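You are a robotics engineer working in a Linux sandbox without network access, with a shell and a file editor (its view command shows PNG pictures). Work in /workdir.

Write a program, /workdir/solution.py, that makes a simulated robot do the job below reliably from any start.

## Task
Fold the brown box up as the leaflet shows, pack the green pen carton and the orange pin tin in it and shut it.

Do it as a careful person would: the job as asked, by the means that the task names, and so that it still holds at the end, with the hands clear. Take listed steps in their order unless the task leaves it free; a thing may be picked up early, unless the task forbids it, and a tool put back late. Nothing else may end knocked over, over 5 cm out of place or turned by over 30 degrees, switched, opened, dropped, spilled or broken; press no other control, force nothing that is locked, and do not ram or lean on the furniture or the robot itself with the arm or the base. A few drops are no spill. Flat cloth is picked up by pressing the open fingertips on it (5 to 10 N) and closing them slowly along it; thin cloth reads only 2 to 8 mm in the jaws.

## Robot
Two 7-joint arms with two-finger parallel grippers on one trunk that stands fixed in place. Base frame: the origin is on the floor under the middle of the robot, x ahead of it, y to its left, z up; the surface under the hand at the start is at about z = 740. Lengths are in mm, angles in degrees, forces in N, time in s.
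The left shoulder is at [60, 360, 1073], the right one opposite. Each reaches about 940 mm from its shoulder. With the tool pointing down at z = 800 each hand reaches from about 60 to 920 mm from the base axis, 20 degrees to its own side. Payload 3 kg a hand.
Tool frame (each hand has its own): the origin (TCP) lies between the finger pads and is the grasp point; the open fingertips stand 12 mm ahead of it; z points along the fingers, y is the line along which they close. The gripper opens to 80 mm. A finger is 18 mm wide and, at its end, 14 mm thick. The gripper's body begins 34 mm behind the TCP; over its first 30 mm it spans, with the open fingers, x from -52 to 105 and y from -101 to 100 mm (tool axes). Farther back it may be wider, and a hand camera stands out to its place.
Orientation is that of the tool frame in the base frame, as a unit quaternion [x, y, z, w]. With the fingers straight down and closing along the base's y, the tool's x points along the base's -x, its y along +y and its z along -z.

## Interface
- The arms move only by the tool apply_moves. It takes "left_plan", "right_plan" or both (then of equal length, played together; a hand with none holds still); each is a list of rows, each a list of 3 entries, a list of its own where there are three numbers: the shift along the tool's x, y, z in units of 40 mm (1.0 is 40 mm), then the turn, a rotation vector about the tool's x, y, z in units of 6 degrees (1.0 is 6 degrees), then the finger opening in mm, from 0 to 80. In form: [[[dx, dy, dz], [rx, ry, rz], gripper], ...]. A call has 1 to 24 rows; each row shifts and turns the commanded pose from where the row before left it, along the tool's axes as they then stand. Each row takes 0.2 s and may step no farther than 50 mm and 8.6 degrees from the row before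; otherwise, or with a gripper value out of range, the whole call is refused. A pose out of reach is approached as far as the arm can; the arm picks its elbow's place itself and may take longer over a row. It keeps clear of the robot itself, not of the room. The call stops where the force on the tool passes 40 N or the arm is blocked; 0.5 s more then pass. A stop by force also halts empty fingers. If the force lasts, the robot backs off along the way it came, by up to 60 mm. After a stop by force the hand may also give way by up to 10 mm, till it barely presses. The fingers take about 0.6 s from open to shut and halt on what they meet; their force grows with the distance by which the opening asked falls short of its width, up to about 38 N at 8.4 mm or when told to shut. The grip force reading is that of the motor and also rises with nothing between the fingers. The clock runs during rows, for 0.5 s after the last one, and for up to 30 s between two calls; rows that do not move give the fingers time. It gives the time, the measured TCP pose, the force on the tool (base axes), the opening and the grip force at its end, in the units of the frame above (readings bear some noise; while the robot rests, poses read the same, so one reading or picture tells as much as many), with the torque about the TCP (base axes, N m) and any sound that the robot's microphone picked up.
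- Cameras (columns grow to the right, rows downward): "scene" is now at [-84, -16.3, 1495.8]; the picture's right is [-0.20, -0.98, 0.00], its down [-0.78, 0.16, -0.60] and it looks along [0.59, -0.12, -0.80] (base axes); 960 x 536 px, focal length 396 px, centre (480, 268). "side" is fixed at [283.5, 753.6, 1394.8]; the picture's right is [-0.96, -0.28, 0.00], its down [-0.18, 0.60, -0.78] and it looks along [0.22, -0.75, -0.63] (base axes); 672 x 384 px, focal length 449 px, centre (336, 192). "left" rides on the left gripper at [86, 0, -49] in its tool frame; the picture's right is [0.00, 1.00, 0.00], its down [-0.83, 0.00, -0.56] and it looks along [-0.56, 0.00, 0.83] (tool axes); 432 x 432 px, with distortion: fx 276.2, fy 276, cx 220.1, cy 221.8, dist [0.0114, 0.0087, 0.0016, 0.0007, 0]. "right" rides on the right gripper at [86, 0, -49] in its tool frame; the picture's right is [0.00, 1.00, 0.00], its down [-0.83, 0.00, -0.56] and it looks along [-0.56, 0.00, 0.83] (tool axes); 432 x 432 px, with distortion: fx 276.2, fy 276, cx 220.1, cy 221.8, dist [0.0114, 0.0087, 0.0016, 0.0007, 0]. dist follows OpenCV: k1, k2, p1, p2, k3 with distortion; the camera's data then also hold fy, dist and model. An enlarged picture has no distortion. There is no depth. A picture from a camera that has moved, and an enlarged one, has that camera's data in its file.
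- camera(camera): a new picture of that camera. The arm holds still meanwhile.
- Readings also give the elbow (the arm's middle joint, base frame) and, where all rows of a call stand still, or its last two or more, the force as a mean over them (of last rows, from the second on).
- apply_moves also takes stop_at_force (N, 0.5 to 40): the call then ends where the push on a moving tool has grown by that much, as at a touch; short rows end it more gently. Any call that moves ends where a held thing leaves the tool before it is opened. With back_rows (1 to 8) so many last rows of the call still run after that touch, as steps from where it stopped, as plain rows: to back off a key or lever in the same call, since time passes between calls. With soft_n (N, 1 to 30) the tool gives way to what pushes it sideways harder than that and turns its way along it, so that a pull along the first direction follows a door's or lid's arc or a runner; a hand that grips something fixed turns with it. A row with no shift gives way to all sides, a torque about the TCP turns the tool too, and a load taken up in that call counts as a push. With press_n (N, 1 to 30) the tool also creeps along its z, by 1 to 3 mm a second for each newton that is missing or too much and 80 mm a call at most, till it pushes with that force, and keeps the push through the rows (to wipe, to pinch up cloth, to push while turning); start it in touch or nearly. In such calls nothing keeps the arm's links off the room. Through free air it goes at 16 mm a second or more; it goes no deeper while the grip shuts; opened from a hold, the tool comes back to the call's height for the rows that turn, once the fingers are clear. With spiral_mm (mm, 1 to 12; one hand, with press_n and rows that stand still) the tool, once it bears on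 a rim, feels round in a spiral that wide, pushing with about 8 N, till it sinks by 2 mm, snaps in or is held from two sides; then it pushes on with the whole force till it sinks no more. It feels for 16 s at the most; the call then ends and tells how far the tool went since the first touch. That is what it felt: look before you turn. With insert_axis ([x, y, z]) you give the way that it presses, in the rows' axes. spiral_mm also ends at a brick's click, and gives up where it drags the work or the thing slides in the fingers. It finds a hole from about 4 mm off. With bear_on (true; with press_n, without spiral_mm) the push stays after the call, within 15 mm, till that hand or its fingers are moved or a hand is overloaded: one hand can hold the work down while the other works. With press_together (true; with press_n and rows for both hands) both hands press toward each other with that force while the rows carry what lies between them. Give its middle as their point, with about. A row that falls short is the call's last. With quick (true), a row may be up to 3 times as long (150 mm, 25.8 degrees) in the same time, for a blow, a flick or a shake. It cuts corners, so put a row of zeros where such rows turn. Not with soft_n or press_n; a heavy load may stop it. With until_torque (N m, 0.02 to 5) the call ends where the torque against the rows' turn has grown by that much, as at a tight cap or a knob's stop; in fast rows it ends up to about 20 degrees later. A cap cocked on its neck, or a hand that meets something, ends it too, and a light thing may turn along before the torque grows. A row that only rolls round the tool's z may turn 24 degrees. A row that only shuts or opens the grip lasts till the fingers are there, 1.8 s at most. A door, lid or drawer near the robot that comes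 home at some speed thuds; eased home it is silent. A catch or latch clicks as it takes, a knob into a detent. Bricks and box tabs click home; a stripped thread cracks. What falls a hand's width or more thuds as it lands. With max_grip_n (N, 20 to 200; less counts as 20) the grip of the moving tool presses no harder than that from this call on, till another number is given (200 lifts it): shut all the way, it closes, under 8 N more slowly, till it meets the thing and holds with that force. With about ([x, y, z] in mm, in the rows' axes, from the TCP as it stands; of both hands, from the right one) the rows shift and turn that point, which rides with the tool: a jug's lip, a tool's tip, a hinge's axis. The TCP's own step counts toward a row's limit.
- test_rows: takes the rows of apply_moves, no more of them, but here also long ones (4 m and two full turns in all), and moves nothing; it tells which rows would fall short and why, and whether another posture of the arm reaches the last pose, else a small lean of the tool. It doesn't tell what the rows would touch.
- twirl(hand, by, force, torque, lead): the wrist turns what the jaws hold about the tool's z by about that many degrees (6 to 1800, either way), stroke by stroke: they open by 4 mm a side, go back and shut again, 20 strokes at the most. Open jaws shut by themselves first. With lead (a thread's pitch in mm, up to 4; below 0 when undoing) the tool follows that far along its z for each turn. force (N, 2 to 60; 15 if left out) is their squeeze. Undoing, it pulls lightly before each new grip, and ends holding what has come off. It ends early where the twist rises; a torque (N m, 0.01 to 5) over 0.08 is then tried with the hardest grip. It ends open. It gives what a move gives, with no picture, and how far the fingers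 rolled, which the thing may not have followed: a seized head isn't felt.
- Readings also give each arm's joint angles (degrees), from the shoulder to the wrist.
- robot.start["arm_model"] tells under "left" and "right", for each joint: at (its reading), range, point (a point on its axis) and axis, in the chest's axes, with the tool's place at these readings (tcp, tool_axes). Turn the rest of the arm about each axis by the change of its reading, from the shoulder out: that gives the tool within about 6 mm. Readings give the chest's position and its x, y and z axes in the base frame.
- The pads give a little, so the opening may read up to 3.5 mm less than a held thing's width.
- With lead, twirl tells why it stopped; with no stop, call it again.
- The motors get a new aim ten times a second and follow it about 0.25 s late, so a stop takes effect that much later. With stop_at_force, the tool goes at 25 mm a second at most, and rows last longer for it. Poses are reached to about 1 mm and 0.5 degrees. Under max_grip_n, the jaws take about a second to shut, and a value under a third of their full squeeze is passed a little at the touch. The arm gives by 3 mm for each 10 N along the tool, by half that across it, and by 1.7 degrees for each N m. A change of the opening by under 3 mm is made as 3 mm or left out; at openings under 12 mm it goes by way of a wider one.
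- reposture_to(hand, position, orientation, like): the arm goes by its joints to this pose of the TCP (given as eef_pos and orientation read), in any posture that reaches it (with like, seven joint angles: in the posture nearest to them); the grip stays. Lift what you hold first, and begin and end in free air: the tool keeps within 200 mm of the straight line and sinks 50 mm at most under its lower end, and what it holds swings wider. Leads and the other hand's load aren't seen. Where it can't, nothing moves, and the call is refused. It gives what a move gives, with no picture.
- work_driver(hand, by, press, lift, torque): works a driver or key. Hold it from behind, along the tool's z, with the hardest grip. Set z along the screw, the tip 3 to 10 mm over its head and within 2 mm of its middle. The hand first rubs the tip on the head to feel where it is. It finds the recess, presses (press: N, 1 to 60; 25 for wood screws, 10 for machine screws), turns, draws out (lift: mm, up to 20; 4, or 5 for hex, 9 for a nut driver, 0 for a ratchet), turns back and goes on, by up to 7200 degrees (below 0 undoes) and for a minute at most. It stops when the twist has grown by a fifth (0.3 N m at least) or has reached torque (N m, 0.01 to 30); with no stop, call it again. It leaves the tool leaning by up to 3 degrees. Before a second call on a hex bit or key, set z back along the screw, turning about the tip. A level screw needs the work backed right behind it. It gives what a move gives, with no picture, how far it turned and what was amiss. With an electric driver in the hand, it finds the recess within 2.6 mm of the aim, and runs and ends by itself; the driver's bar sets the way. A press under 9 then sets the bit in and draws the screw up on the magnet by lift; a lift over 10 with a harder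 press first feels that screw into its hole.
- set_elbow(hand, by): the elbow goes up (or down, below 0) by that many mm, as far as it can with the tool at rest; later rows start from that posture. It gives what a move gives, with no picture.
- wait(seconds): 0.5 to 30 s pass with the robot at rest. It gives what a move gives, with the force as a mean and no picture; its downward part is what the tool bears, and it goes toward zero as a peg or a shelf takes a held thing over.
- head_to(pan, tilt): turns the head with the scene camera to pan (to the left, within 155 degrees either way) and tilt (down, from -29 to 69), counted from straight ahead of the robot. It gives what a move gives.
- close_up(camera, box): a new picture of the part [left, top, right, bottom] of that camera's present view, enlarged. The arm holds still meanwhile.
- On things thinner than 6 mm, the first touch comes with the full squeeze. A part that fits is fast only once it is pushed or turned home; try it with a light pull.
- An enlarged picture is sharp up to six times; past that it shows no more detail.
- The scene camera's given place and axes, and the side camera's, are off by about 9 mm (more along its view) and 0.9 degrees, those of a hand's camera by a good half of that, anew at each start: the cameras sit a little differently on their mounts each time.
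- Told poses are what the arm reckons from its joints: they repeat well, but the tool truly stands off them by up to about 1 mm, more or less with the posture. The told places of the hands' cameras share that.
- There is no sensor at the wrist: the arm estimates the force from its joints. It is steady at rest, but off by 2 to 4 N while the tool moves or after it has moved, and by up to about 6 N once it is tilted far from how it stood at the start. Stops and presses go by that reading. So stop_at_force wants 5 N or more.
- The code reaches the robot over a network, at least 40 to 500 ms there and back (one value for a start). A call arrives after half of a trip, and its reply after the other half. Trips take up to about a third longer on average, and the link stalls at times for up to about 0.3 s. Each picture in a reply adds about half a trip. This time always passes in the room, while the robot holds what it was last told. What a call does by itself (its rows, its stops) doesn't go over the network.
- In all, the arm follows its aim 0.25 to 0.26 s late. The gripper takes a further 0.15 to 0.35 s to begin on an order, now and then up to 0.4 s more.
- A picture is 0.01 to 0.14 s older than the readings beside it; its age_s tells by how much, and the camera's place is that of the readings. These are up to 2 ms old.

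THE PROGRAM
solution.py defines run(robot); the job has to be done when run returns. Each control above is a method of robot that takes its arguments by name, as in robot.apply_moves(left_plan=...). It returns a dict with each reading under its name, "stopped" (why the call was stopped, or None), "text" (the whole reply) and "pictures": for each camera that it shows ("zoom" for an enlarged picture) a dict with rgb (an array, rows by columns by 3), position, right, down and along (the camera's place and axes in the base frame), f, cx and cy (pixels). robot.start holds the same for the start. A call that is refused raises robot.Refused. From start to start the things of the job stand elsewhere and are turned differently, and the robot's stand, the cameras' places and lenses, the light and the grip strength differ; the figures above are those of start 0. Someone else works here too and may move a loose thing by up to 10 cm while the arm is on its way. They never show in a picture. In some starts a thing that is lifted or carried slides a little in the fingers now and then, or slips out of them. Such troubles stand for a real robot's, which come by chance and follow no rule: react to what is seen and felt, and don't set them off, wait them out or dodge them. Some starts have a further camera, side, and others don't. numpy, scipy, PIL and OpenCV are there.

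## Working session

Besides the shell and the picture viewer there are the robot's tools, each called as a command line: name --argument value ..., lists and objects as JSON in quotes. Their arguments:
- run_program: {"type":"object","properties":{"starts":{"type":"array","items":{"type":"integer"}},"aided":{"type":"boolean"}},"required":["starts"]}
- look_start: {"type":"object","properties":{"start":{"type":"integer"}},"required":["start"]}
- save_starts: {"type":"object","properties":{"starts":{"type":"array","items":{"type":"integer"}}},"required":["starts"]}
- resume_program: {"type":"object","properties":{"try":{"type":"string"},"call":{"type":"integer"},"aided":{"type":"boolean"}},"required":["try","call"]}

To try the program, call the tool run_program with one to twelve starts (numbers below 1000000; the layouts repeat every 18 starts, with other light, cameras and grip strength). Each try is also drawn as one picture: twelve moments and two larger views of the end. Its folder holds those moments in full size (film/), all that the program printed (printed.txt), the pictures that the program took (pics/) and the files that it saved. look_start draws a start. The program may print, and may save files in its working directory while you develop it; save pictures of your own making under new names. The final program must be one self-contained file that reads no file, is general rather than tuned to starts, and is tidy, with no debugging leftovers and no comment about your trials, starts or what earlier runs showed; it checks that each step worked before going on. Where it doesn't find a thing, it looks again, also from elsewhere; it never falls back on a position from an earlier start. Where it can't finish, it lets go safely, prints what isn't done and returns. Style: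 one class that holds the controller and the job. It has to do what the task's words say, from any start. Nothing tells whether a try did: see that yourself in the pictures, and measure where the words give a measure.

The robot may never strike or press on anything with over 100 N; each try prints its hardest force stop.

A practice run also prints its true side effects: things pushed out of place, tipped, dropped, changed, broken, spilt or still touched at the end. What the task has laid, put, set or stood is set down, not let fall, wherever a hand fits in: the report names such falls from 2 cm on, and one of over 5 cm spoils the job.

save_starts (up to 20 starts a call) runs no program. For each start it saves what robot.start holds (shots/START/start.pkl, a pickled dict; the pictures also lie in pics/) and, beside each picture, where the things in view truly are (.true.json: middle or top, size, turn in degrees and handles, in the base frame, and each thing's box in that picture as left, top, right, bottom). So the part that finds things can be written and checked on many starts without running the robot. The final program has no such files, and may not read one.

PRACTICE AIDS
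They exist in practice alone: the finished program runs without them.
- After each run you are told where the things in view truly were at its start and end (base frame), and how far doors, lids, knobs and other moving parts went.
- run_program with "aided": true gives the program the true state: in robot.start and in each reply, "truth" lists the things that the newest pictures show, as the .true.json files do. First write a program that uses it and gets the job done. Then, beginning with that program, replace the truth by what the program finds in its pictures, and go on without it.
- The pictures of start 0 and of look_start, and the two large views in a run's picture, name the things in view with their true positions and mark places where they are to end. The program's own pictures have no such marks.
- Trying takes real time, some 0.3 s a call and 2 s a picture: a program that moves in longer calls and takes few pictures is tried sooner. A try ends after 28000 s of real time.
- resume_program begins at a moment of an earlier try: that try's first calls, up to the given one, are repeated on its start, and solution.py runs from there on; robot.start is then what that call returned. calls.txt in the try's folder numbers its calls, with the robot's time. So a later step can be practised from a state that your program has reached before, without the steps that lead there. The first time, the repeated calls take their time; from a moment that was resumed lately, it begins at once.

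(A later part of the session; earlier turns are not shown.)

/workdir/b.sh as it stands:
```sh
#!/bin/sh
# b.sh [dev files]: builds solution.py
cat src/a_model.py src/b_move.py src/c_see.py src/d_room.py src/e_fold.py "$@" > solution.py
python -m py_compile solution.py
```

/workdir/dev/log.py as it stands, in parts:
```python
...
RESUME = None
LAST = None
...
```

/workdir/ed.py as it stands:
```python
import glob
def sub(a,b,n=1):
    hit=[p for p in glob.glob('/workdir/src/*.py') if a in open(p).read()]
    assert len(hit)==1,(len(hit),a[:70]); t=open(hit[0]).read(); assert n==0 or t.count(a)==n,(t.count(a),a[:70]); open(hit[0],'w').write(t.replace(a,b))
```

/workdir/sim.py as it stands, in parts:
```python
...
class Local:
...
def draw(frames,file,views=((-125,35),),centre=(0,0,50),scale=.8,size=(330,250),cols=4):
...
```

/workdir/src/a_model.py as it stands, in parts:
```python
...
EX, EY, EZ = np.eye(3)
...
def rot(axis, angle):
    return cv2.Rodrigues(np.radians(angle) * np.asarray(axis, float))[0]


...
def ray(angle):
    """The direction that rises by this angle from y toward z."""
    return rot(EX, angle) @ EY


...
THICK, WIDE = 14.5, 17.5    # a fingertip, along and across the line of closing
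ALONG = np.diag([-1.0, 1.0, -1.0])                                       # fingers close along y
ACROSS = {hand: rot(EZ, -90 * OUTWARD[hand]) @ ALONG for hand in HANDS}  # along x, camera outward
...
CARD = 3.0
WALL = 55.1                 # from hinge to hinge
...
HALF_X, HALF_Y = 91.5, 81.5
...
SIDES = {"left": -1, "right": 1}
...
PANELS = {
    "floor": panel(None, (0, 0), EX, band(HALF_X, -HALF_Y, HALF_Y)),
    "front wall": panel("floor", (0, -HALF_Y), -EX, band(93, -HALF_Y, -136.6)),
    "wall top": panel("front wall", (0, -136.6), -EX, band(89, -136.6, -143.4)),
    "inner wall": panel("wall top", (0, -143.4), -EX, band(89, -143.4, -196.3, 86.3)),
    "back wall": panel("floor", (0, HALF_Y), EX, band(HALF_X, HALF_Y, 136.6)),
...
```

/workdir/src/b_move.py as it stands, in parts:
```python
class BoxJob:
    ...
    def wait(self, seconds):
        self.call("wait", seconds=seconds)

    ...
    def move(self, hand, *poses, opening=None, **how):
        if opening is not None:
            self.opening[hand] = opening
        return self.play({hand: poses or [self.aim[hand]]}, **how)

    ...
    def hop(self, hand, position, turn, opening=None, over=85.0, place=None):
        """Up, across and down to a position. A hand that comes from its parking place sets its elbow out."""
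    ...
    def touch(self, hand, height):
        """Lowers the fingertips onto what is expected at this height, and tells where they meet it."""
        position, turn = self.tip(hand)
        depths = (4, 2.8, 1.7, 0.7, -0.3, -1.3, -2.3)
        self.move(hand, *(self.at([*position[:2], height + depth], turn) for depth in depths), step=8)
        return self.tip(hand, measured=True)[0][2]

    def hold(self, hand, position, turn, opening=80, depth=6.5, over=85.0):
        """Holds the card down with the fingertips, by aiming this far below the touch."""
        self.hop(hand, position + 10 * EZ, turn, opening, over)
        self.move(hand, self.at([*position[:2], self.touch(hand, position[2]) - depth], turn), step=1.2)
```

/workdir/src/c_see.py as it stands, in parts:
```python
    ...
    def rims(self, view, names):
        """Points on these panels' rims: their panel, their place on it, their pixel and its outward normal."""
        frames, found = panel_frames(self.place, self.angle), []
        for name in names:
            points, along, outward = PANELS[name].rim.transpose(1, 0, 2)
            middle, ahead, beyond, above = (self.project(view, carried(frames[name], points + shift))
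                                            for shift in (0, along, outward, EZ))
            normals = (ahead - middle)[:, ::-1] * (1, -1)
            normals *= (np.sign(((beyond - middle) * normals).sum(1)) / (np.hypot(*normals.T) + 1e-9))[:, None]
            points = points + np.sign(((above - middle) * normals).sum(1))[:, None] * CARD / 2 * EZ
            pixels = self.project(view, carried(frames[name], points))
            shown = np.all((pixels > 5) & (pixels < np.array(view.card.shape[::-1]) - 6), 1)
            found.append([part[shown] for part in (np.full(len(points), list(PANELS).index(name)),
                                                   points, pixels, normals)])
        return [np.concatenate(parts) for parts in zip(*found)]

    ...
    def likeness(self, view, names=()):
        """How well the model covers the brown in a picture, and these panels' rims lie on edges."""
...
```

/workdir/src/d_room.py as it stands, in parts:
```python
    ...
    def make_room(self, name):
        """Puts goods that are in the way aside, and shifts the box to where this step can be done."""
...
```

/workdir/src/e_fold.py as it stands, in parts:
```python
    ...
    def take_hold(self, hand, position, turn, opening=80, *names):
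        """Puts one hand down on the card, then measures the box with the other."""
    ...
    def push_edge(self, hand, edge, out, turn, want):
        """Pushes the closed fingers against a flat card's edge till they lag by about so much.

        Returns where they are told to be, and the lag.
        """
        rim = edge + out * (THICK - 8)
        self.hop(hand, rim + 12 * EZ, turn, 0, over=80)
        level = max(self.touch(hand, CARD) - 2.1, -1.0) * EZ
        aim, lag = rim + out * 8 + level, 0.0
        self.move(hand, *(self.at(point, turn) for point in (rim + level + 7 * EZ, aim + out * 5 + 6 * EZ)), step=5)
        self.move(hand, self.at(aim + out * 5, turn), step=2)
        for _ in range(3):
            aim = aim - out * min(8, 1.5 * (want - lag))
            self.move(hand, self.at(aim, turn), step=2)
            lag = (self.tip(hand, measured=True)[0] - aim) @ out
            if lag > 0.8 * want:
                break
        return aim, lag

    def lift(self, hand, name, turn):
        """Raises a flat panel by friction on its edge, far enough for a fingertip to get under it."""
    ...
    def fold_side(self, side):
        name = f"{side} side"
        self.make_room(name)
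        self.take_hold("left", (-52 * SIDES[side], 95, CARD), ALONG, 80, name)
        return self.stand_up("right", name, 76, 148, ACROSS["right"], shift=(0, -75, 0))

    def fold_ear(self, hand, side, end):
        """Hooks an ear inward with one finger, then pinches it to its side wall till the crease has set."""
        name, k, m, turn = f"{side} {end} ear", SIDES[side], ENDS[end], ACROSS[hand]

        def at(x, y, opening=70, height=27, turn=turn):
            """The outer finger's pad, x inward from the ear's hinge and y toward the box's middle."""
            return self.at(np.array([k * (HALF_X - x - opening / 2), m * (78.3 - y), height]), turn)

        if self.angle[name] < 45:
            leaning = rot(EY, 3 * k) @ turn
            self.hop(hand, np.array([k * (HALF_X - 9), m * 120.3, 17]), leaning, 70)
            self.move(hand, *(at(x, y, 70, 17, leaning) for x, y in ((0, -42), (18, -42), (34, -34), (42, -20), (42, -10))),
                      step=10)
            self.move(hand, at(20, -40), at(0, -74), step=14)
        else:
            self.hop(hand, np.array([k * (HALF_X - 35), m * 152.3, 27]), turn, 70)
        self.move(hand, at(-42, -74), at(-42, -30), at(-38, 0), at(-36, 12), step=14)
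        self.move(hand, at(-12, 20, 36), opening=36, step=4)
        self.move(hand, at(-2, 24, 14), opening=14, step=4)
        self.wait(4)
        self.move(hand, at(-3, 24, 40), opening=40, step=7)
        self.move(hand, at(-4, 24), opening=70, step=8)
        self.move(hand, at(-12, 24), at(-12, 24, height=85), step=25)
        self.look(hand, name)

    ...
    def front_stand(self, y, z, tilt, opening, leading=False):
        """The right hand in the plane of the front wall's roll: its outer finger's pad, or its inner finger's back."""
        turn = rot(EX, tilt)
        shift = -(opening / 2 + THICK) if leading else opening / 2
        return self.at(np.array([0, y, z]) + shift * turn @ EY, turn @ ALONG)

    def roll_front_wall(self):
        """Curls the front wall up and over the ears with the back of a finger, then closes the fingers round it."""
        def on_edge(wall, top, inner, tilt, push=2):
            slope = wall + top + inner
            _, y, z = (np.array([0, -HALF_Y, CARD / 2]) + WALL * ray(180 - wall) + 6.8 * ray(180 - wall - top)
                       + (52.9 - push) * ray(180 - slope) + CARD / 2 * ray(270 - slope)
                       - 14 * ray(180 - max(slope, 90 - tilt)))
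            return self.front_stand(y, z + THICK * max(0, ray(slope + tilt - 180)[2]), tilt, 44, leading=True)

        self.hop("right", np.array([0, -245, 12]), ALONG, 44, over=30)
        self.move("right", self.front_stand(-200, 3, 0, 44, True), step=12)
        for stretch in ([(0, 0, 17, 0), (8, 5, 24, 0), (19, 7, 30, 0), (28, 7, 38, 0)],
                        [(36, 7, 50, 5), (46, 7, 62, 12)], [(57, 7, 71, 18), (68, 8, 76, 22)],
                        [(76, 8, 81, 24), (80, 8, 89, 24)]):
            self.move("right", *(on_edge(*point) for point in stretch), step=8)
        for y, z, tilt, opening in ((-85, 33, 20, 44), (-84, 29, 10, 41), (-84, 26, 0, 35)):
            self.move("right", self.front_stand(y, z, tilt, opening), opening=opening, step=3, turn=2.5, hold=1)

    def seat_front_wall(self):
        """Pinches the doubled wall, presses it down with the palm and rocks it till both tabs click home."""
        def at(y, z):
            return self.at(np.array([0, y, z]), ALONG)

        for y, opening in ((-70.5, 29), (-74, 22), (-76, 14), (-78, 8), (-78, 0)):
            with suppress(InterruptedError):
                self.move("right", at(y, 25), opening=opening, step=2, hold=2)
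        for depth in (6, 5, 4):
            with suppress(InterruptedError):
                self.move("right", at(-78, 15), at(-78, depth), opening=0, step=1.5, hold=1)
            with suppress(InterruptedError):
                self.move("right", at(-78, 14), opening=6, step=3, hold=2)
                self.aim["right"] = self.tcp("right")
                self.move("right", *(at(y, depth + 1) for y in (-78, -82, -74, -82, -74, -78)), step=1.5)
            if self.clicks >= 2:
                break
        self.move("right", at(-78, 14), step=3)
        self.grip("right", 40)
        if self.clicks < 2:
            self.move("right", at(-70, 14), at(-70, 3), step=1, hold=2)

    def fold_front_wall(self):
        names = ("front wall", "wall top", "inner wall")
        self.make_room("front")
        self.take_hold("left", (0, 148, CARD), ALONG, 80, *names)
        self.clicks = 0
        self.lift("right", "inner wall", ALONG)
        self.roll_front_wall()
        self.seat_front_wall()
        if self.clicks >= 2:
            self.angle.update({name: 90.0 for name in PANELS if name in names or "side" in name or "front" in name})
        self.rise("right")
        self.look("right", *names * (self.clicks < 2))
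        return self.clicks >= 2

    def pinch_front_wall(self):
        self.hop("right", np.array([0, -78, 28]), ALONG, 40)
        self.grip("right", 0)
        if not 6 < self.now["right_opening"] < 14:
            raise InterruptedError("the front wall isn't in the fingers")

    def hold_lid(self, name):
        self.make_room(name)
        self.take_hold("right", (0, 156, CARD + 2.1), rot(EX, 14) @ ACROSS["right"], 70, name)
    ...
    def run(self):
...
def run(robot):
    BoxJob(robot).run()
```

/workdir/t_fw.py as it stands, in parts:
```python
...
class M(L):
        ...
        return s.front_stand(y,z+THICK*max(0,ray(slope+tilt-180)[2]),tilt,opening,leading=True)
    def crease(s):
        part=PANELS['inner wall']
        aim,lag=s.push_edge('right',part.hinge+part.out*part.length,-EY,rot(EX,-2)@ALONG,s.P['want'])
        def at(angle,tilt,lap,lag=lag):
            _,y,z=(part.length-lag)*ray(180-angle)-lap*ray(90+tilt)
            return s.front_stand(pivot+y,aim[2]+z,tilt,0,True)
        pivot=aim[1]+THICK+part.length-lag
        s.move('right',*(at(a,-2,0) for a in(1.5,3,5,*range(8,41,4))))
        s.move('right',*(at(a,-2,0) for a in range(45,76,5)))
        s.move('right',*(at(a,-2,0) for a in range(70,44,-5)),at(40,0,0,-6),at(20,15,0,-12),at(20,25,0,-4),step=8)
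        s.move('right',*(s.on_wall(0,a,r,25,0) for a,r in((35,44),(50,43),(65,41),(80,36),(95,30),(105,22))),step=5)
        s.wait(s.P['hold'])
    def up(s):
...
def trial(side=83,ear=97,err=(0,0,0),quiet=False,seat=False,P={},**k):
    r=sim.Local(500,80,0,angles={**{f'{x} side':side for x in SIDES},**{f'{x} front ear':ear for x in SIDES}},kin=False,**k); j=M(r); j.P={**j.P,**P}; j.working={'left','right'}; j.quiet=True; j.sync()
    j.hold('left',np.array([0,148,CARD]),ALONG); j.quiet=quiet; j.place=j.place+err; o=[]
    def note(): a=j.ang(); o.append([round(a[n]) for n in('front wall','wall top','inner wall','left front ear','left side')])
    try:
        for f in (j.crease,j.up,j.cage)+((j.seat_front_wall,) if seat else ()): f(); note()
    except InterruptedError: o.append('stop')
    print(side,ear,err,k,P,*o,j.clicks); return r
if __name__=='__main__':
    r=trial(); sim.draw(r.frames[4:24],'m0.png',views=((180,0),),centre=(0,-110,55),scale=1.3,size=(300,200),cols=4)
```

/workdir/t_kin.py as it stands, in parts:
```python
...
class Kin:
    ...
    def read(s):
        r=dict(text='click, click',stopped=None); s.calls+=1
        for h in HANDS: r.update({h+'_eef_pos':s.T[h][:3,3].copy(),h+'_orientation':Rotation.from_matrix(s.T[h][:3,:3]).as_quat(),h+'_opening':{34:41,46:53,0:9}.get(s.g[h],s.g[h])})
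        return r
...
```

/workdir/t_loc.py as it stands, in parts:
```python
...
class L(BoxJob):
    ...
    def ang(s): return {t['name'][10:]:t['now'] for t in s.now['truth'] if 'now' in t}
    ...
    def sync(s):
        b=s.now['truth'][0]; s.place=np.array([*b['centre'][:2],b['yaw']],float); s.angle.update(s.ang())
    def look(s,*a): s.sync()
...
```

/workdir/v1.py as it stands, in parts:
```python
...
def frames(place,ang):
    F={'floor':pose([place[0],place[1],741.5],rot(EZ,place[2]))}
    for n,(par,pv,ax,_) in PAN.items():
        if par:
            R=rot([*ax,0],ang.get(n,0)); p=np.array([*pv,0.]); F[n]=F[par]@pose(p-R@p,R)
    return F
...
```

View /workdir/m0.png

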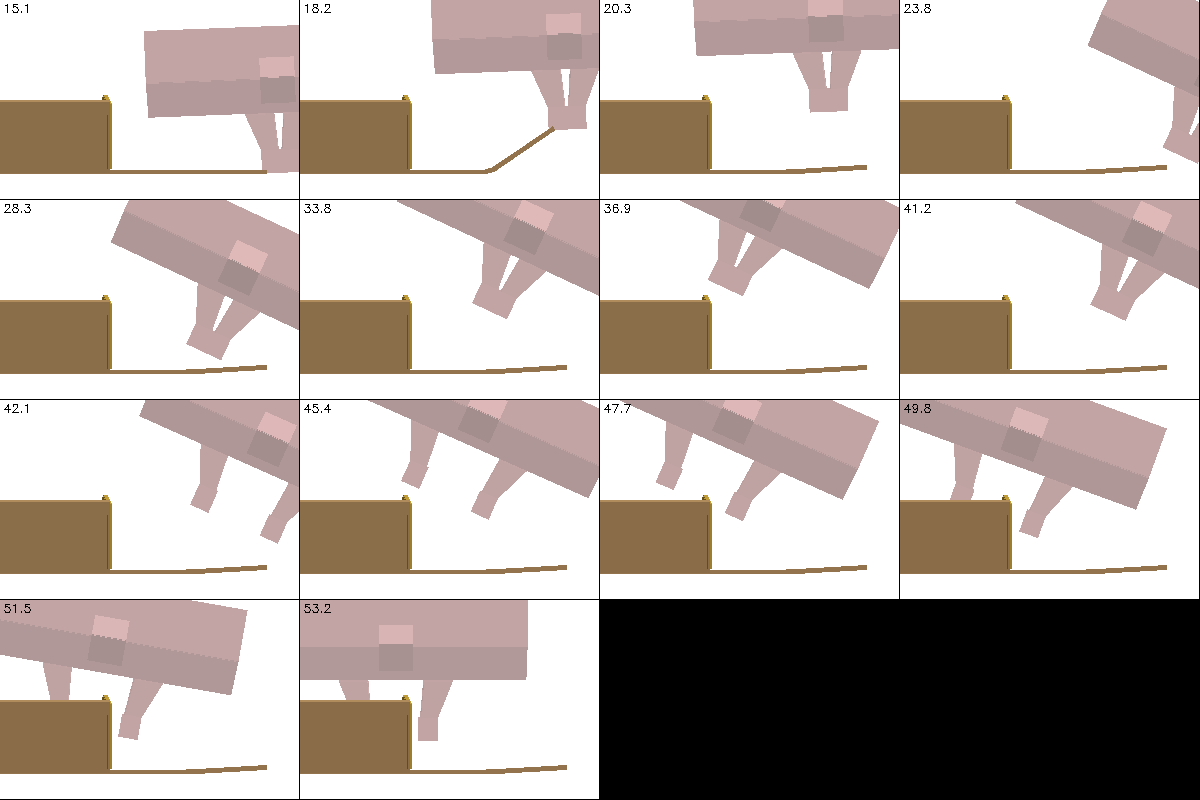

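```bash
cd /workdir && python - <<'E'
t=open('t_fw.py').read()
a=t.index("    def crease(s):"); b=t.index("        s.wait(s.P['hold'])")
t=t[:a]+'''    def lift_front_wall(self):
        length = -PANELS["inner wall"].solid[:, 1].min() - HALF_Y
        aim, lag = self.push_edge("right", -(HALF_Y + length) * EY, -EY, rot(EX, -2) @ ALONG, 3.4)
        pivot = aim[1] + THICK + length - lag
        def at(radius, angle, tilt):
            _, y, z = radius * ray(180 - angle)
            return self.front_stand(pivot + y, aim[2] + z, tilt, 0, leading=True)
        radius = length - lag
        self.move("right", *(at(radius, angle, 0.35 * angle - 2) for angle in (1, 2, 3, 5, *range(8, 45, 4))))
        self.wait(2)
        self.move("right", at(radius, 36, 11), at(radius + 10, 28, 11), self.front_stand(-215, 25, 5, 0, True), step=12)
    def crease(s):
        for st in ([(-203,9,8),(-194,10,8),(-192,14,8),(-191,22,10)],[(-187,30,13),(-180,34,15)],[(-170,35,17)],[(-160,35,20),(-150,34,23)],[(-140,30,25),(-137,22,25)]):
            s.move('right',*(s.front_stand(y,z,t,0,True) for y,z,t in st),step=5)
'''+t[b:]
t=t.replace("for f in (j.crease,","for f in (j.lift_front_wall,j.crease,").replace("r.frames[4:24]","r.frames[6:26]")
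open('t_fw.py','w').write(t)
E
time python t_fw.py
```

```text
  8.1 r [   0.  -202.8   12. ] [ 0. -0.  0.]  
 10.2 r [   0.  -202.8    0.7] [-0. -0.  7.]  
 11.9 r [   0.  -215.8    7.1] [-0.  0.  0.]  
 13.2 r [   0.  -215.8    1.1] [-0. -0.  0.]  
 15.1 r [   0.  -205.7    1.1] [  0. -10.   0.]  
 18.6 r [   0.  -174.2   74.7] [-0.  0. -0.] FW=6 
 22.9 r [   0.  -229.4   23.7] [-0.  0.  0.]  
 25.6 r [   0.  -205.3   19.5] [-0. -2.  0.] FW=10 WT=3 IW=3 
 27.1 r [   0.  -194.    30.2] [ -0. -10.   3.] WT=12 IW=11 
 28.2 r [   0.  -183.9   30.8] [ 0. -8.  4.] FW=2 WT=23 IW=26 
 29.7 r [   0.  -163.3   28.3] [-0. -7.  4.] WT=30 IW=40 
      touches {'inner wall x right/shankp': 3.8}  clear 999
 31.4 r [   0.  -150.1   15.9] [ -0. -10.   8.] WT=34 IW=58 
      touches {'inner wall x right/shankp': 1.3}  clear 999
 36.9 r [   0.  -138.5   48.6] [ 0. -6.  1.] FW=32 WT=27 IW=41 
 40.0 r [  0.  -89.3  66.2] [ 0. -3.  2.] FW=79 WT=24 IW=37 
 44.3 r [   0.  -152.7   47.3] [-0.  0.  0.] FW=39 WT=14 IW=27 
 45.2 r [   0.  -172.9   38.6] [-0.  0.  0.]  
 48.5 r [   0.  -104.2   56.9] [ 0. -2.  3.] FW=83 WT=24 IW=36 
 50.8 r [  0.  -69.1  55.9] [-0. -5.  5.] FW=92 WT=34 IW=45 LFE=103 RFE=103 
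 52.9 r [  0.  -64.3  40.5] [-0. -6. 17.] WT=40 IW=65 
 54.6 r [  0.  -63.8  32.6] [0. 0. 7.] WT=55 IW=73 LS=86 LFE=94 RS=86 RFE=94 
 56.3 r [  0.  -66.5  26. ] [0. 1. 6.] FW=88 WT=66 IW=78 LFE=90 RFE=90 
83 97 (0, 0, 0) {} {} [6, 1, 1, 95, 81] [2, 34, 54, 94, 81] [39, 14, 27, 94, 81] [88, 66, 78, 90, 87] 0
real	0m19.060s
user	0m19.132s
sys	0m0.048s
```

View /workdir/m0.png

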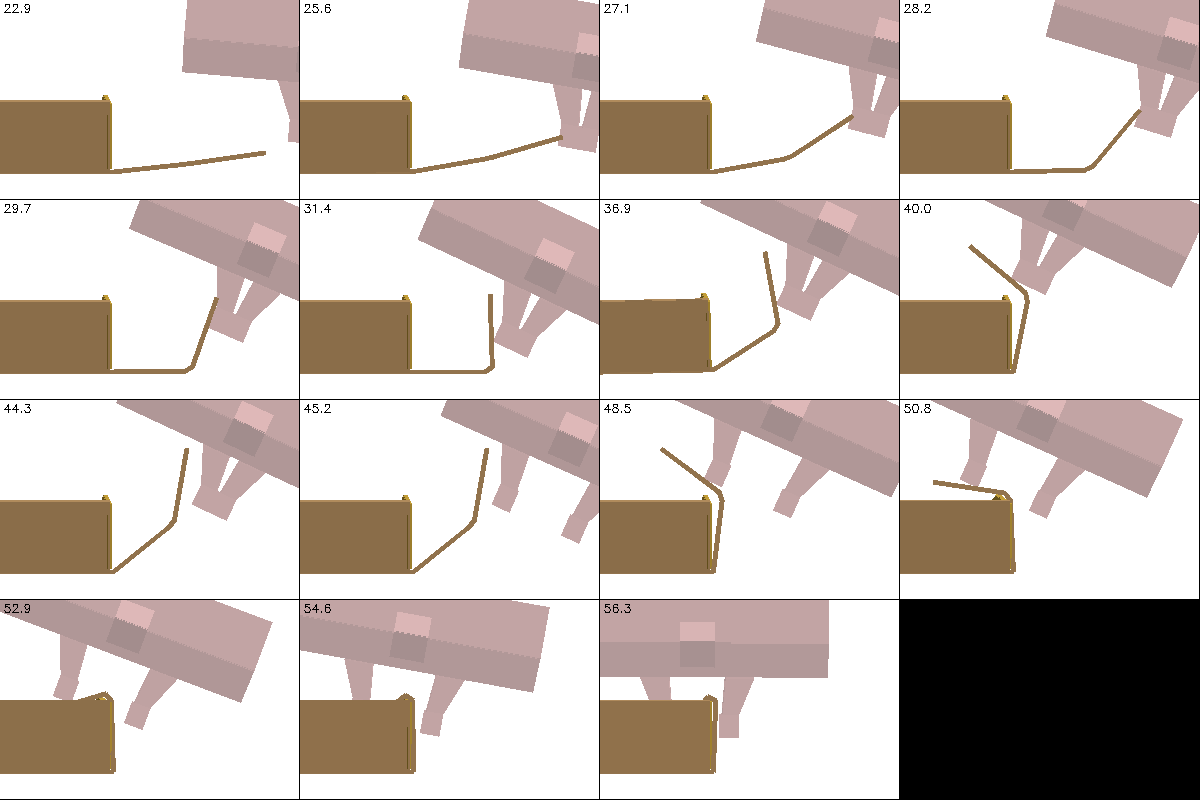

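```bash
cd /workdir && python - <<'E'
from ed import sub
sub('''        rim = edge + out * (THICK - 8)
        self.hop(hand, rim + 12 * EZ, turn, 0, over=80)
        level = max(self.touch(hand, CARD) - 2.1, -1.0) * EZ
        aim, lag = rim + out * 8 + level, 0.0
        self.move(hand, *(self.at(point, turn) for point in (rim + level + 7 * EZ, aim + out * 5 + 6 * EZ)), step=5)
        self.move(hand, self.at(aim + out * 5, turn), step=2)
        for _ in range(3):
''','''        aim, lag = edge + out * THICK, 0.0
        self.hop(hand, aim + out * 5 + 8 * EZ, turn, 0, over=80)
        level = self.touch(hand, 0.3) - 0.1
        if level < -1.5:  # beyond the table's edge: the card gives the height
            self.move(hand, *(self.at(aim + out * shift + 9 * EZ, turn) for shift in (5, -10)), step=8)
            level = max(self.touch(hand, CARD) - 2.1, -1.0)
            self.move(hand, *(self.at(aim + out * shift + 7 * EZ, turn) for shift in (-10, 5)), step=8)
        aim[2] = level
        self.move(hand, self.at(aim + out * 5, turn), step=2)
        for _ in range(3):
''')
t=open('src/e_fold.py').read()
a=t.index('    def roll_front_wall'); b=t.index('    def seat_front_wall')
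t=t[:a]+'''    def on_inner_wall(self, wall, curl, radius, opening):
        """The right hand's leading fingertip on the inner wall, with the front wall raised and its top curled so far."""
        slope, tilt = wall + curl, 24
        _, y, z = (np.array([0, -HALF_Y, CARD / 2]) + WALL * ray(180 - wall) + 6.8 * ray(180 - wall - curl / 3)
                   + radius * ray(180 - slope) + CARD / 2 * ray(270 - slope))
        return self.front_stand(y, z + THICK * max(0, ray(slope + tilt - 180)[2]), tilt, opening, leading=True)

    def lift_front_wall(self):
        """Raises the front wall's three panels by friction on the far edge, which sets the first crease."""
        length = -PANELS["inner wall"].solid[:, 1].min() - HALF_Y
        aim, lag = self.push_edge("right", -(HALF_Y + length) * EY, -EY, rot(EX, -2) @ ALONG, 3.4)
        pivot = aim[1] + THICK + length - lag

        def at(radius, angle, tilt):
            _, y, z = radius * ray(180 - angle)
            return self.front_stand(pivot + y, aim[2] + z, tilt, 0, leading=True)

        radius = length - lag
        self.move("right", *(at(radius, angle, 0.35 * angle - 2) for angle in (1, 2, 3, 5, *range(8, 45, 4))))
        self.wait(2)
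        self.move("right", at(radius, 36, 11), at(radius + 10, 28, 11), self.front_stand(-215, 25, 5, 0, True), step=12)

    def curl_front_wall(self):
        """Bends the inner wall up with a low, flat push, which sets its own crease, then raises the front wall."""
        self.hop("right", np.array([0, -222, 12]), ALONG, 0, over=25)
        self.move("right", *(self.front_stand(y, z, tilt, 0, leading=True) for y, z, tilt in (
            (-203, 6, 6), (-194, 7, 6), (-192, 13, 8), (-191, 21, 10), (-187, 29, 13), (-180, 33, 15), (-170, 34, 17),
            (-150, 33, 23), (-138, 29, 24), (-132, 23, 24))), step=5)
        self.wait(3)
        self.move("right", *(self.on_inner_wall(wall, curl, 18, 0)
                             for wall, curl in ((8, 103), (20, 90), (35, 80), (50, 76), (65, 74), (80, 72))), step=5)
        self.wait(2)
        self.move("right", *(self.on_inner_wall(wall, 60, 20, 0) for wall in (60, 40, 25)), step=10)

    def roll_front_wall(self):
        """Pushes the curled wall upright, then its inner wall down behind the ears, between the two fingers."""
        self.move("right", self.on_inner_wall(25, 60, 20, 44), opening=44, hold=3)
        self.move("right", *(self.on_inner_wall(*point, 44) for point in (
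            (45, 66, 18), (65, 72, 18), (82, 74, 18), (84, 78, 30), (84, 85, 42), (84, 95, 48))), step=6)
        for y, z, tilt, opening in ((-85, 33, 20, 44), (-84, 29, 10, 41), (-84, 26, 0, 35)):
            self.move("right", self.front_stand(y, z, tilt, opening), opening=opening, step=3, turn=2.5, hold=1)

'''+t[b:]
t=t.replace('self.lift("right", "inner wall", ALONG)\n','self.lift_front_wall()\n        self.curl_front_wall()\n')
open('src/e_fold.py','w').write(t)
E
./b.sh; cat > t_fw.py <<'E'
from t_loc import *
def trial(side=83,ear=97,err=(0,0,0),quiet=True,seat=True,**k):
    r=sim.Local(500,80,0,angles={**{f'{x} side':side for x in SIDES},**{f'{x} front ear':ear for x in SIDES}},kin=False,**k); j=L(r); j.working={'left','right'}; j.quiet=True; j.sync()
    j.hold('left',np.array([0,148,CARD]),ALONG); j.quiet=quiet; j.place=j.place+err; o=[]
    def note(): a=j.ang(); o.append([round(a[n]) for n in('front wall','wall top','inner wall','left front ear','left side')])
    try:
        for f in (j.lift_front_wall,j.curl_front_wall,j.roll_front_wall)+((j.seat_front_wall,) if seat else ()): f(); note()
    except InterruptedError: o.append('stop')
    print(side,ear,err,k,*o,j.clicks,flush=True); return r
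def go(k): trial(**k)
if __name__=='__main__':
    from multiprocessing import Pool
    Pool(2).map(go,[{},dict(ear=80),dict(ear=108),dict(side=78),dict(err=(0,2.5,0)),dict(err=(0,-2.5,0)),dict(muf=.8),dict(muf=1.6),dict(k=6.),dict(k=2.8),dict(mu=.9),dict(err=(3,0,2))],1)
E
time python t_fw.py
```

```text
83 80 (0, 0, 0) {} [7, 2, 1, 78, 81] [34, 14, 39, 80, 77] stop 0
83 97 (0, 0, 0) {} [7, 2, 1, 95, 81] [35, 14, 39, 94, 81] [88, 56, 87, 90, 86] [90, 90, 90, 90, 90] 2
83 108 (0, 0, 0) {} [7, 1, 1, 105, 81] [35, 14, 39, 105, 81] [89, 61, 82, 92, 87] [90, 90, 90, 90, 90] 2
78 97 (0, 0, 0) {} [7, 2, 1, 95, 76] [35, 14, 39, 94, 76] stop 0
83 97 (0, 2.5, 0) {} [7, 2, 1, 95, 81] [30, 14, 42, 94, 81] [89, 52, 90, 91, 86] [90, 90, 90, 90, 90] 2
83 97 (0, -2.5, 0) {} [7, 1, 1, 95, 81] [36, 11, 36, 94, 81] [88, 63, 84, 90, 87] [90, 90, 90, 90, 90] 2
83 97 (0, 0, 0) {'muf': 0.8} [2, 0, 0, 95, 81] [1, 0, 0, 94, 81] [1, 0, 0, 94, 81] [0, 0, 0, 94, 80] 0
83 97 (0, 0, 0) {'muf': 1.6} [7, 1, 1, 95, 81] [28, 8, 46, 94, 81] [90, 53, 90, 92, 86] [90, 90, 90, 90, 90] 2
83 97 (0, 0, 0) {'k': 6.0} [5, 1, 1, 95, 81] [37, 14, 30, 95, 81] stop 0
83 97 (0, 0, 0) {'k': 2.8} [9, 2, 2, 94, 81] [32, 12, 44, 94, 81] [89, 50, 94, 90, 86] [90, 90, 90, 90, 90] 2
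83 97 (0, 0, 0) {'mu': 0.9} [7, 2, 1, 95, 81] [33, 14, 40, 94, 81] [88, 54, 88, 90, 86] [90, 90, 90, 90, 90] 2
83 97 (3, 0, 2) {} [2, 1, 0, 95, 81] [2, 1, 0, 94, 81] [2, 1, 0, 94, 81] [1, 1, 0, 94, 80] 0
real	2m30.702s
user	4m46.359s
sys	0m0.127s
```

```bash
cd /workdir && python -c "
from t_fw import *
r=trial(ear=80,quiet=False); sim.draw(r.frames[-8:],'m0.png',views=((180,0),(120,25)),centre=(0,-80,45),scale=1.5,size=(300,200),cols=4)" | tail -14 & (cd /workdir; python -c "
from t_fw import *
r=trial(side=78,quiet=False)" | tail -8 > /tmp/o2; python -c "
from t_fw import *
r=trial(k=6.,quiet=False)" | tail -8 >> /tmp/o2); wait; cat /tmp/o2
```

```text
 13.2 r [   0.  -205.7    0.4] [ -0. -10.   0.]  
 16.7 r [   0.  -174.2   74. ] [-0. -4.  1.] FW=29 WT=14 IW=13 
 21.0 r [   0.  -229.4   23.7] [0. 0. 0.] FW=7 WT=2 IW=1 
 21.9 r [   0.  -229.4   25. ] [ 0. -0. -0.]  
 23.0 r [   0. -222.   12.] [0. 0. 0.]  
 28.3 r [   0.  -145.2   17.1] [ 0. -8. 10.] FW=-0 WT=33 IW=76 
      touches {'inner wall x right/shankp': 10.7}  clear 999
 36.2 r [  0.  -87.5  66.2] [ 0. -3.  2.] FW=74 WT=24 IW=53 LS=77 LFE=85 RS=77 RFE=85 
 40.5 r [   0.  -152.7   43.5] [-0.  0.  0.] FW=34 WT=14 IW=39 LFE=80 RFE=80 
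 42.0 r [   0.  -172.8   34.5] [-0.  0.  0.]  
 47.1 r [  0.  -69.7  55.6] [ 0. -7.  6.] FW=93 WT=26 IW=51 LFE=106 RFE=106 
 49.2 r [  0.  -64.3  40.5] [ 0. -8. 27.] WT=31 IW=66 LS=81 RS=81 
 50.2 r [ -0.  -66.9  52.6] [-0. -1.  6.] FW=90 IW=69 LFE=93 RFE=93 stopped: force
83 80 (0, 0, 0) {} [7, 2, 1, 78, 81] [34, 14, 39, 80, 77] stop 0
      touches {'inner wall x right/shankp': 8.1}  clear 999
 36.2 r [  0.  -87.5  66.2] [ 0. -3.  2.] FW=74 WT=24 IW=53 
 40.5 r [   0.  -152.7   43.5] [0. 0. 0.] FW=35 WT=14 IW=39 
 42.0 r [   0.  -172.8   34.5] [0. 0. 0.]  
 47.1 r [  0.  -69.7  55.6] [-0. -7.  6.] FW=94 WT=27 IW=51 LFE=107 RFE=107 
 49.2 r [  0.  -64.3  40.5] [-0. -8. 29.] WT=31 IW=63 LS=81 LFE=110 RS=81 RFE=110 
 50.1 r [ -0.  -66.7  54.8] [-0. -1.  6.] LFE=107 RFE=107 stopped: force
78 97 (0, 0, 0) {} [7, 2, 1, 95, 76] [35, 14, 39, 94, 76] stop 0
      touches {'inner wall x right/shankp': 6.0}  clear 999
 36.2 r [  0.  -87.5  66.2] [ 0. -4.  4.] FW=76 WT=25 IW=43 
 40.5 r [   0.  -152.7   43.5] [0. 0. 0.] FW=37 WT=14 IW=30 
 42.0 r [   0.  -172.8   34.5] [0. 0. 0.]  
 47.1 r [  0.  -69.7  55.6] [ 0. -8.  7.] FW=93 WT=31 IW=44 LFE=105 RFE=105 
 49.2 r [  0.  -64.3  40.5] [ 0. -7. 26.] WT=38 IW=59 
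 50.3 r [  0.  -65.9  53.3] [ 0.  0. 10.] IW=63 LFE=97 RFE=97 stopped: force
83 97 (0, 0, 0) {'k': 6.0} [5, 1, 1, 95, 81] [37, 14, 30, 95, 81] stop 0
```

View /workdir/m0.png

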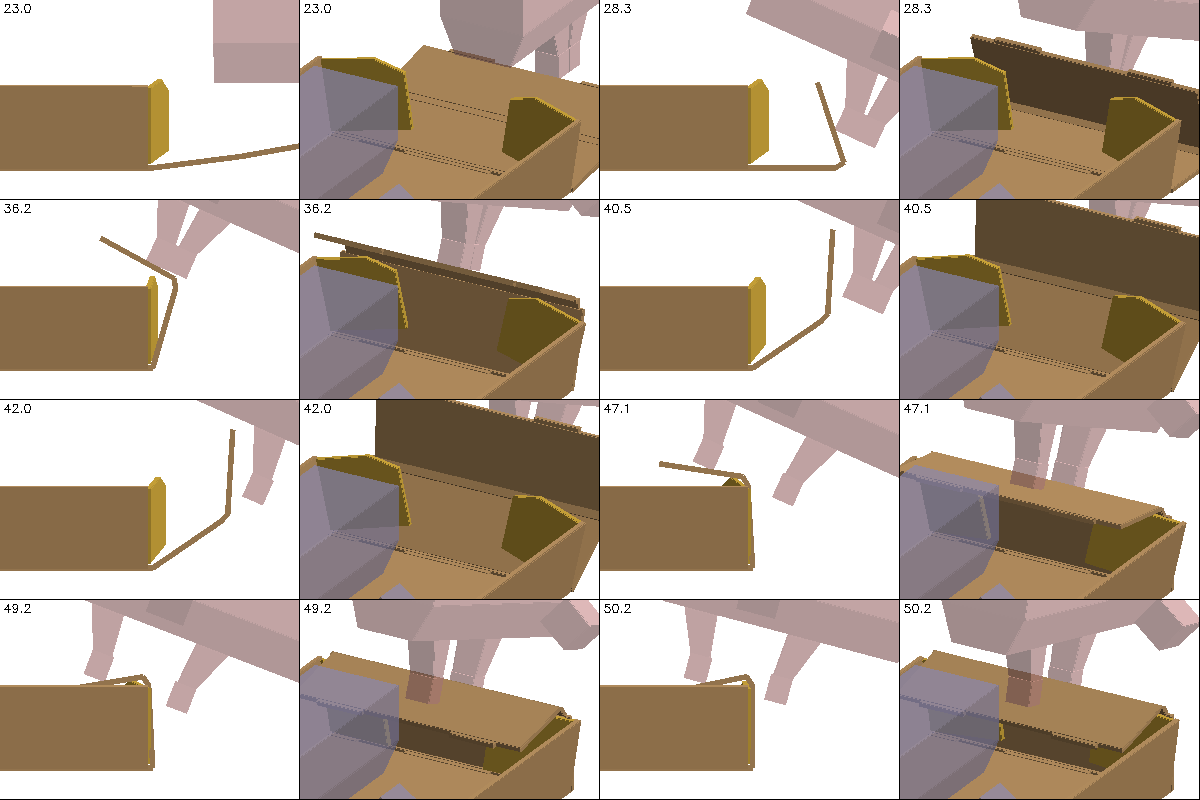

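```bash
cd /workdir && python - <<'E'
from ed import sub
sub("(45, 66, 18), (65, 72, 18), (82, 74, 18), (84, 78, 30), (84, 85, 42), (84, 95, 48))), step=6)","(45, 62, 20), (65, 66, 24), (80, 66, 32), (83, 66, 48), (84, 85, 48), (85, 100, 48))), step=6)")
sub('name, 76, 148, ACROSS','name, 80, 155, ACROSS')
sub('''        self.move(hand, at(-2, 24, 14), opening=14, step=4)
''','''        pinch = 19 if end == "front" else 14
        self.move(hand, at(-2, 24, pinch), opening=pinch, step=4)
''')
t=open('t_fw.py').read()
t=t.replace("side=83,ear=97","side=88,ear=90").replace("o=[]\n","o=[]; peak=[0,0]\n    old=r.run\n    def run(*a,**k):\n        x=old(*a,**k)\n        if len(o)==2: peak[0]=max(peak[0],round(np.linalg.norm(r.F['right']))); peak[1]=max(peak[1],round(np.degrees(r.d.joint('left front ear').qpos[0])))\n        return x\n    r.run=run\n").replace("*o,j.clicks","*o,j.clicks,peak").replace("seat=True","seat=False")
t=t.replace("[{},dict(ear=80),dict(ear=108),dict(side=78),","[{},dict(ear=80),dict(ear=108),dict(side=78),dict(side=83,ear=80),dict(side=83,ear=100),").replace("dict(muf=.8)","dict(muf=1.)").replace("dict(err=(3,0,2))","dict(err=(3,0,1))")
open('t_fw.py','w').write(t)
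E
./b.sh; time python t_fw.py
```

```text
88 90 (0, 0, 0) {} [7, 2, 1, 88, 86] [35, 14, 39, 88, 86] [88, 64, 79, 90, 87] 0 [8, 93]
88 80 (0, 0, 0) {} [7, 2, 1, 78, 86] [34, 14, 39, 80, 80] [88, 57, 86, 90, 86] 0 [11, 94]
88 108 (0, 0, 0) {} [7, 2, 1, 105, 86] [35, 14, 39, 105, 86] [89, 65, 78, 92, 88] 0 [10, 105]
78 90 (0, 0, 0) {} [8, 2, 1, 88, 76] [35, 14, 39, 88, 76] [88, 55, 88, 90, 86] 0 [12, 97]
83 80 (0, 0, 0) {} [7, 2, 1, 78, 81] [34, 14, 39, 80, 77] [88, 57, 86, 90, 86] 0 [11, 94]
83 100 (0, 0, 0) {} [7, 2, 1, 98, 81] [35, 14, 39, 97, 81] [88, 61, 82, 90, 87] 0 [14, 102]
88 90 (0, 2.5, 0) {} [7, 2, 1, 88, 86] [30, 14, 42, 88, 86] [88, 58, 83, 90, 87] 0 [9, 93]
88 90 (0, -2.5, 0) {} [7, 1, 1, 88, 86] [36, 11, 36, 88, 86] [88, 70, 76, 90, 88] 0 [10, 94]
88 90 (0, 0, 0) {'muf': 1.0} [7, 2, 1, 88, 86] [36, 17, 34, 88, 86] [88, 67, 76, 90, 87] 0 [8, 94]
88 90 (0, 0, 0) {'muf': 1.6} [7, 2, 1, 88, 86] [28, 8, 46, 88, 86] [89, 58, 85, 90, 87] 0 [10, 93]
88 90 (0, 0, 0) {'k': 6.0} [5, 1, 1, 88, 86] [37, 14, 30, 88, 86] [88, 75, 68, 90, 88] 0 [14, 94]
88 90 (0, 0, 0) {'k': 2.8} [9, 2, 2, 88, 86] [32, 11, 44, 88, 86] [88, 58, 86, 90, 87] 0 [6, 93]
88 90 (0, 0, 0) {'mu': 0.9} [7, 2, 1, 88, 86] [33, 14, 40, 88, 86] [88, 62, 80, 90, 87] 0 [8, 93]
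88 90 (3, 0, 1) {} [6, 1, 1, 88, 86] [34, 13, 39, 88, 86] [88, 64, 80, 90, 87] 0 [8, 93]
real	2m9.024s
user	4m12.325s
sys	0m0.122s
```

```bash
cd /workdir && python - <<'E'
from ed import sub
sub('''        for name in names:
            scores = {}
            for angle in range(-9 if "ear" in name else 0, 136, 3):
                self.angle[name] = float(angle)
                scores[float(angle)] = self.likeness(view, [name])
            self.angle[name] = max(scores, key=scores.get)
''','''        def score(angles):
            self.angle.update(angles)
            return self.likeness(view, list(angles))

        for name in names:
            options = [{name: angle} for angle in np.arange(-9 if "ear" in name else 0, 136, 3.0)]
            if name == "front wall":
                options = [{name: wall, "wall top": curl / 3, "inner wall": 2 * curl / 3}
                           for wall, curl in product(np.arange(0, 91, 5.0), range(0, 181, 10))]
            self.angle.update(max(options, key=score))
''')
sub('''        self.move("right", self.on_inner_wall(25, 60, 20, 44), opening=44, hold=3)
        self.move("right", *(self.on_inner_wall(*point, 44) for point in (
            (45, 62, 20), (65, 66, 24), (80, 66, 32), (83, 66, 48), (84, 85, 48), (85, 100, 48))), step=6)
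''','''        curl = np.clip(self.angle["wall top"] + self.angle["inner wall"] + 12, 62, 112)
        self.hop("right", np.array([0, -185, 40]), rot(EX, 24) @ ALONG, 44)
        self.move("right", *(self.on_inner_wall(*point, 44) for point in (
            (25, curl - 6, 20), (45, curl - 4, 20), (65, curl, 24), (80, curl, 32), (83, curl, 48),
            (84, max(85, curl), 48), (85, max(100, curl), 48))), step=6)
''')
t=open('src/e_fold.py').read()
a=t.index('    def fold_front_wall'); b=t.index('    def pinch_front_wall')
t=t[:a]+'''    def fold_front_wall(self):
        name = "front wall"
        self.make_room("front")
        self.take_hold("left", (0, 148, CARD), ALONG, 80, name)
        if self.angle[name] < 22:
            self.lift_front_wall()
            self.curl_front_wall()
            self.look("right", name)
        if self.angle[name] < 22:
            return False
        if self.angle[name] < 80:
            self.roll_front_wall()
        else:
            self.hop("right", np.array([0, -70, 26]), ALONG, 40)
        self.seat_front_wall()
        self.look("right", name)
        if self.clicks < 2 or self.angle[name] < 80:
            return False
        self.angle.update({part: 90.0 for part in PANELS if part.endswith((name, "top", "inner wall", "side", "front ear"))})
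        return True

'''+t[b:]
open('src/e_fold.py','w').write(t)
E
sed -i 's/ roll_front_wall / lift_front_wall curl_front_wall roll_front_wall /' dev/log.py
cat > dev/conf.py <<'E'
VERBOSE=0; SAVE=1; RESUME='/workdir/runs/052_start9/state5.pkl'; LAST=None
E
./b.sh dev/log.py
```

```text
(no output)
```

resume_program --try "052_start9" --call 210 --aided true

```text
start 9: the program ran to its end; ended at 1289 s after 393 calls; force stops 2, the hardest at 45 N; side effects: none; picture: runs/054_start9/film.png
truly, at the start (base frame, mm): brown box middle [372.0, 118.0, 741.0], turned 0.0 degrees; green pen carton middle [333.0, -199.0, 749.0], turned -70.0 degrees; brown box inside top [372.0, 120.0, 743.0], turned 0.0 degrees; orange pin tin middle [494.0, -201.0, 749.0], turned 127.0 degrees; brown box right back ear middle [491.0, 226.0, 741.0], turned to 0.0 degrees (shut 90.0, open 0.0); brown box right lid wing middle [480.0, 335.0, 741.0], turned to 0.0 degrees (shut 90.0, open 0.0); brown box right side middle [491.0, 119.0, 741.0], turned to 0.0 degrees (shut 90.0, open 0.0); brown box back wall middle [372.0, 228.0, 741.0], turned to -0.0 degrees (shut 90.0, open 0.0); brown box lid middle [371.0, 332.0, 741.0], turned to 0.0 degrees (shut 90.0, open 0.0); brown box inner wall middle [372.0, -52.0, 741.0], turned to -0.0 degrees (shut 90.0, open 0.0); brown box right front ear middle [491.0, 11.0, 741.0], turned to -0.0 degrees (shut 90.0, open 0.0); brown box wall top middle [372.0, -22.0, 741.0], turned to -0.0 degrees (shut 90.0, open 0.0); brown box front wall middle [372.0, 9.0, 741.0], turned to -0.0 degrees (shut 90.0, open 0.0); brown box lid flap middle [371.0, 431.0, 741.0], turned to 0.0 degrees (shut 90.0, open 0.0); box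 leaflet middle [820.0, 38.0, 873.0], turned -81.0 degrees; brown box left back ear middle [253.0, 226.0, 741.0], turned to 0.0 degrees (shut 90.0, open 0.0)
truly, at the end (base frame, mm): brown box middle [435.0, -108.0, 741.0], turned -1.0 degrees; green pen carton middle [435.0, -125.0, 752.0], turned 179.0 degrees; brown box inside top [435.0, -107.0, 743.0], turned -1.0 degrees; orange pin tin middle [436.0, -74.0, 752.0], turned 157.0 degrees; thumb nut middle [530.0, 650.0, 747.0], turned 90.0 degrees; die spring middle [610.0, 650.0, 752.0], turned 90.0 degrees; brown box wall top middle [435.0, -187.0, 797.0], turned to 75.2 degrees (shut 90.0, open 0.0); press bar middle [710.0, 650.0, 760.0], turned -94.0 degrees
truly, parts that move: brown box right back ear turns from 90 (shut) to 0 (open) degrees: 0 at the start, -4.2 to 164.2 on the way, 89.5 at the end; brown box right lid wing turns from 90 (shut) to 0 (open) degrees: 0 at the start, 0 to 161.2 on the way, 94.1 at the end; brown box right side turns from 90 (shut) to 0 (open) degrees: 0 at the start, 0 to 90.6 on the way, 89.8 at the end; brown box back wall turns from 90 (shut) to 0 (open) degrees: -0 at the start, -0.2 to 90.6 on the way, 87.8 at the end; brown box lid turns from 90 (shut) to 0 (open) degrees: 0 at the start, -0.7 to 93 on the way, 93 at the end; brown box inner wall turns from 90 (shut) to 0 (open) degrees: -0 at the start, -1.6 to 123.7 on the way, 103.9 at the end; brown box right front ear turns from 90 (shut) to 0 (open) degrees: -0 at the start, -0 to 105.3 on the way, 89.6 at the end; brown box wall top turns from 90 (shut) to 0 (open) degrees: -0 at the start, -0 to 81.7 on the way, 75.2 at the end
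The box is folded, packed and shut.
calls 603 t 1288.6
```

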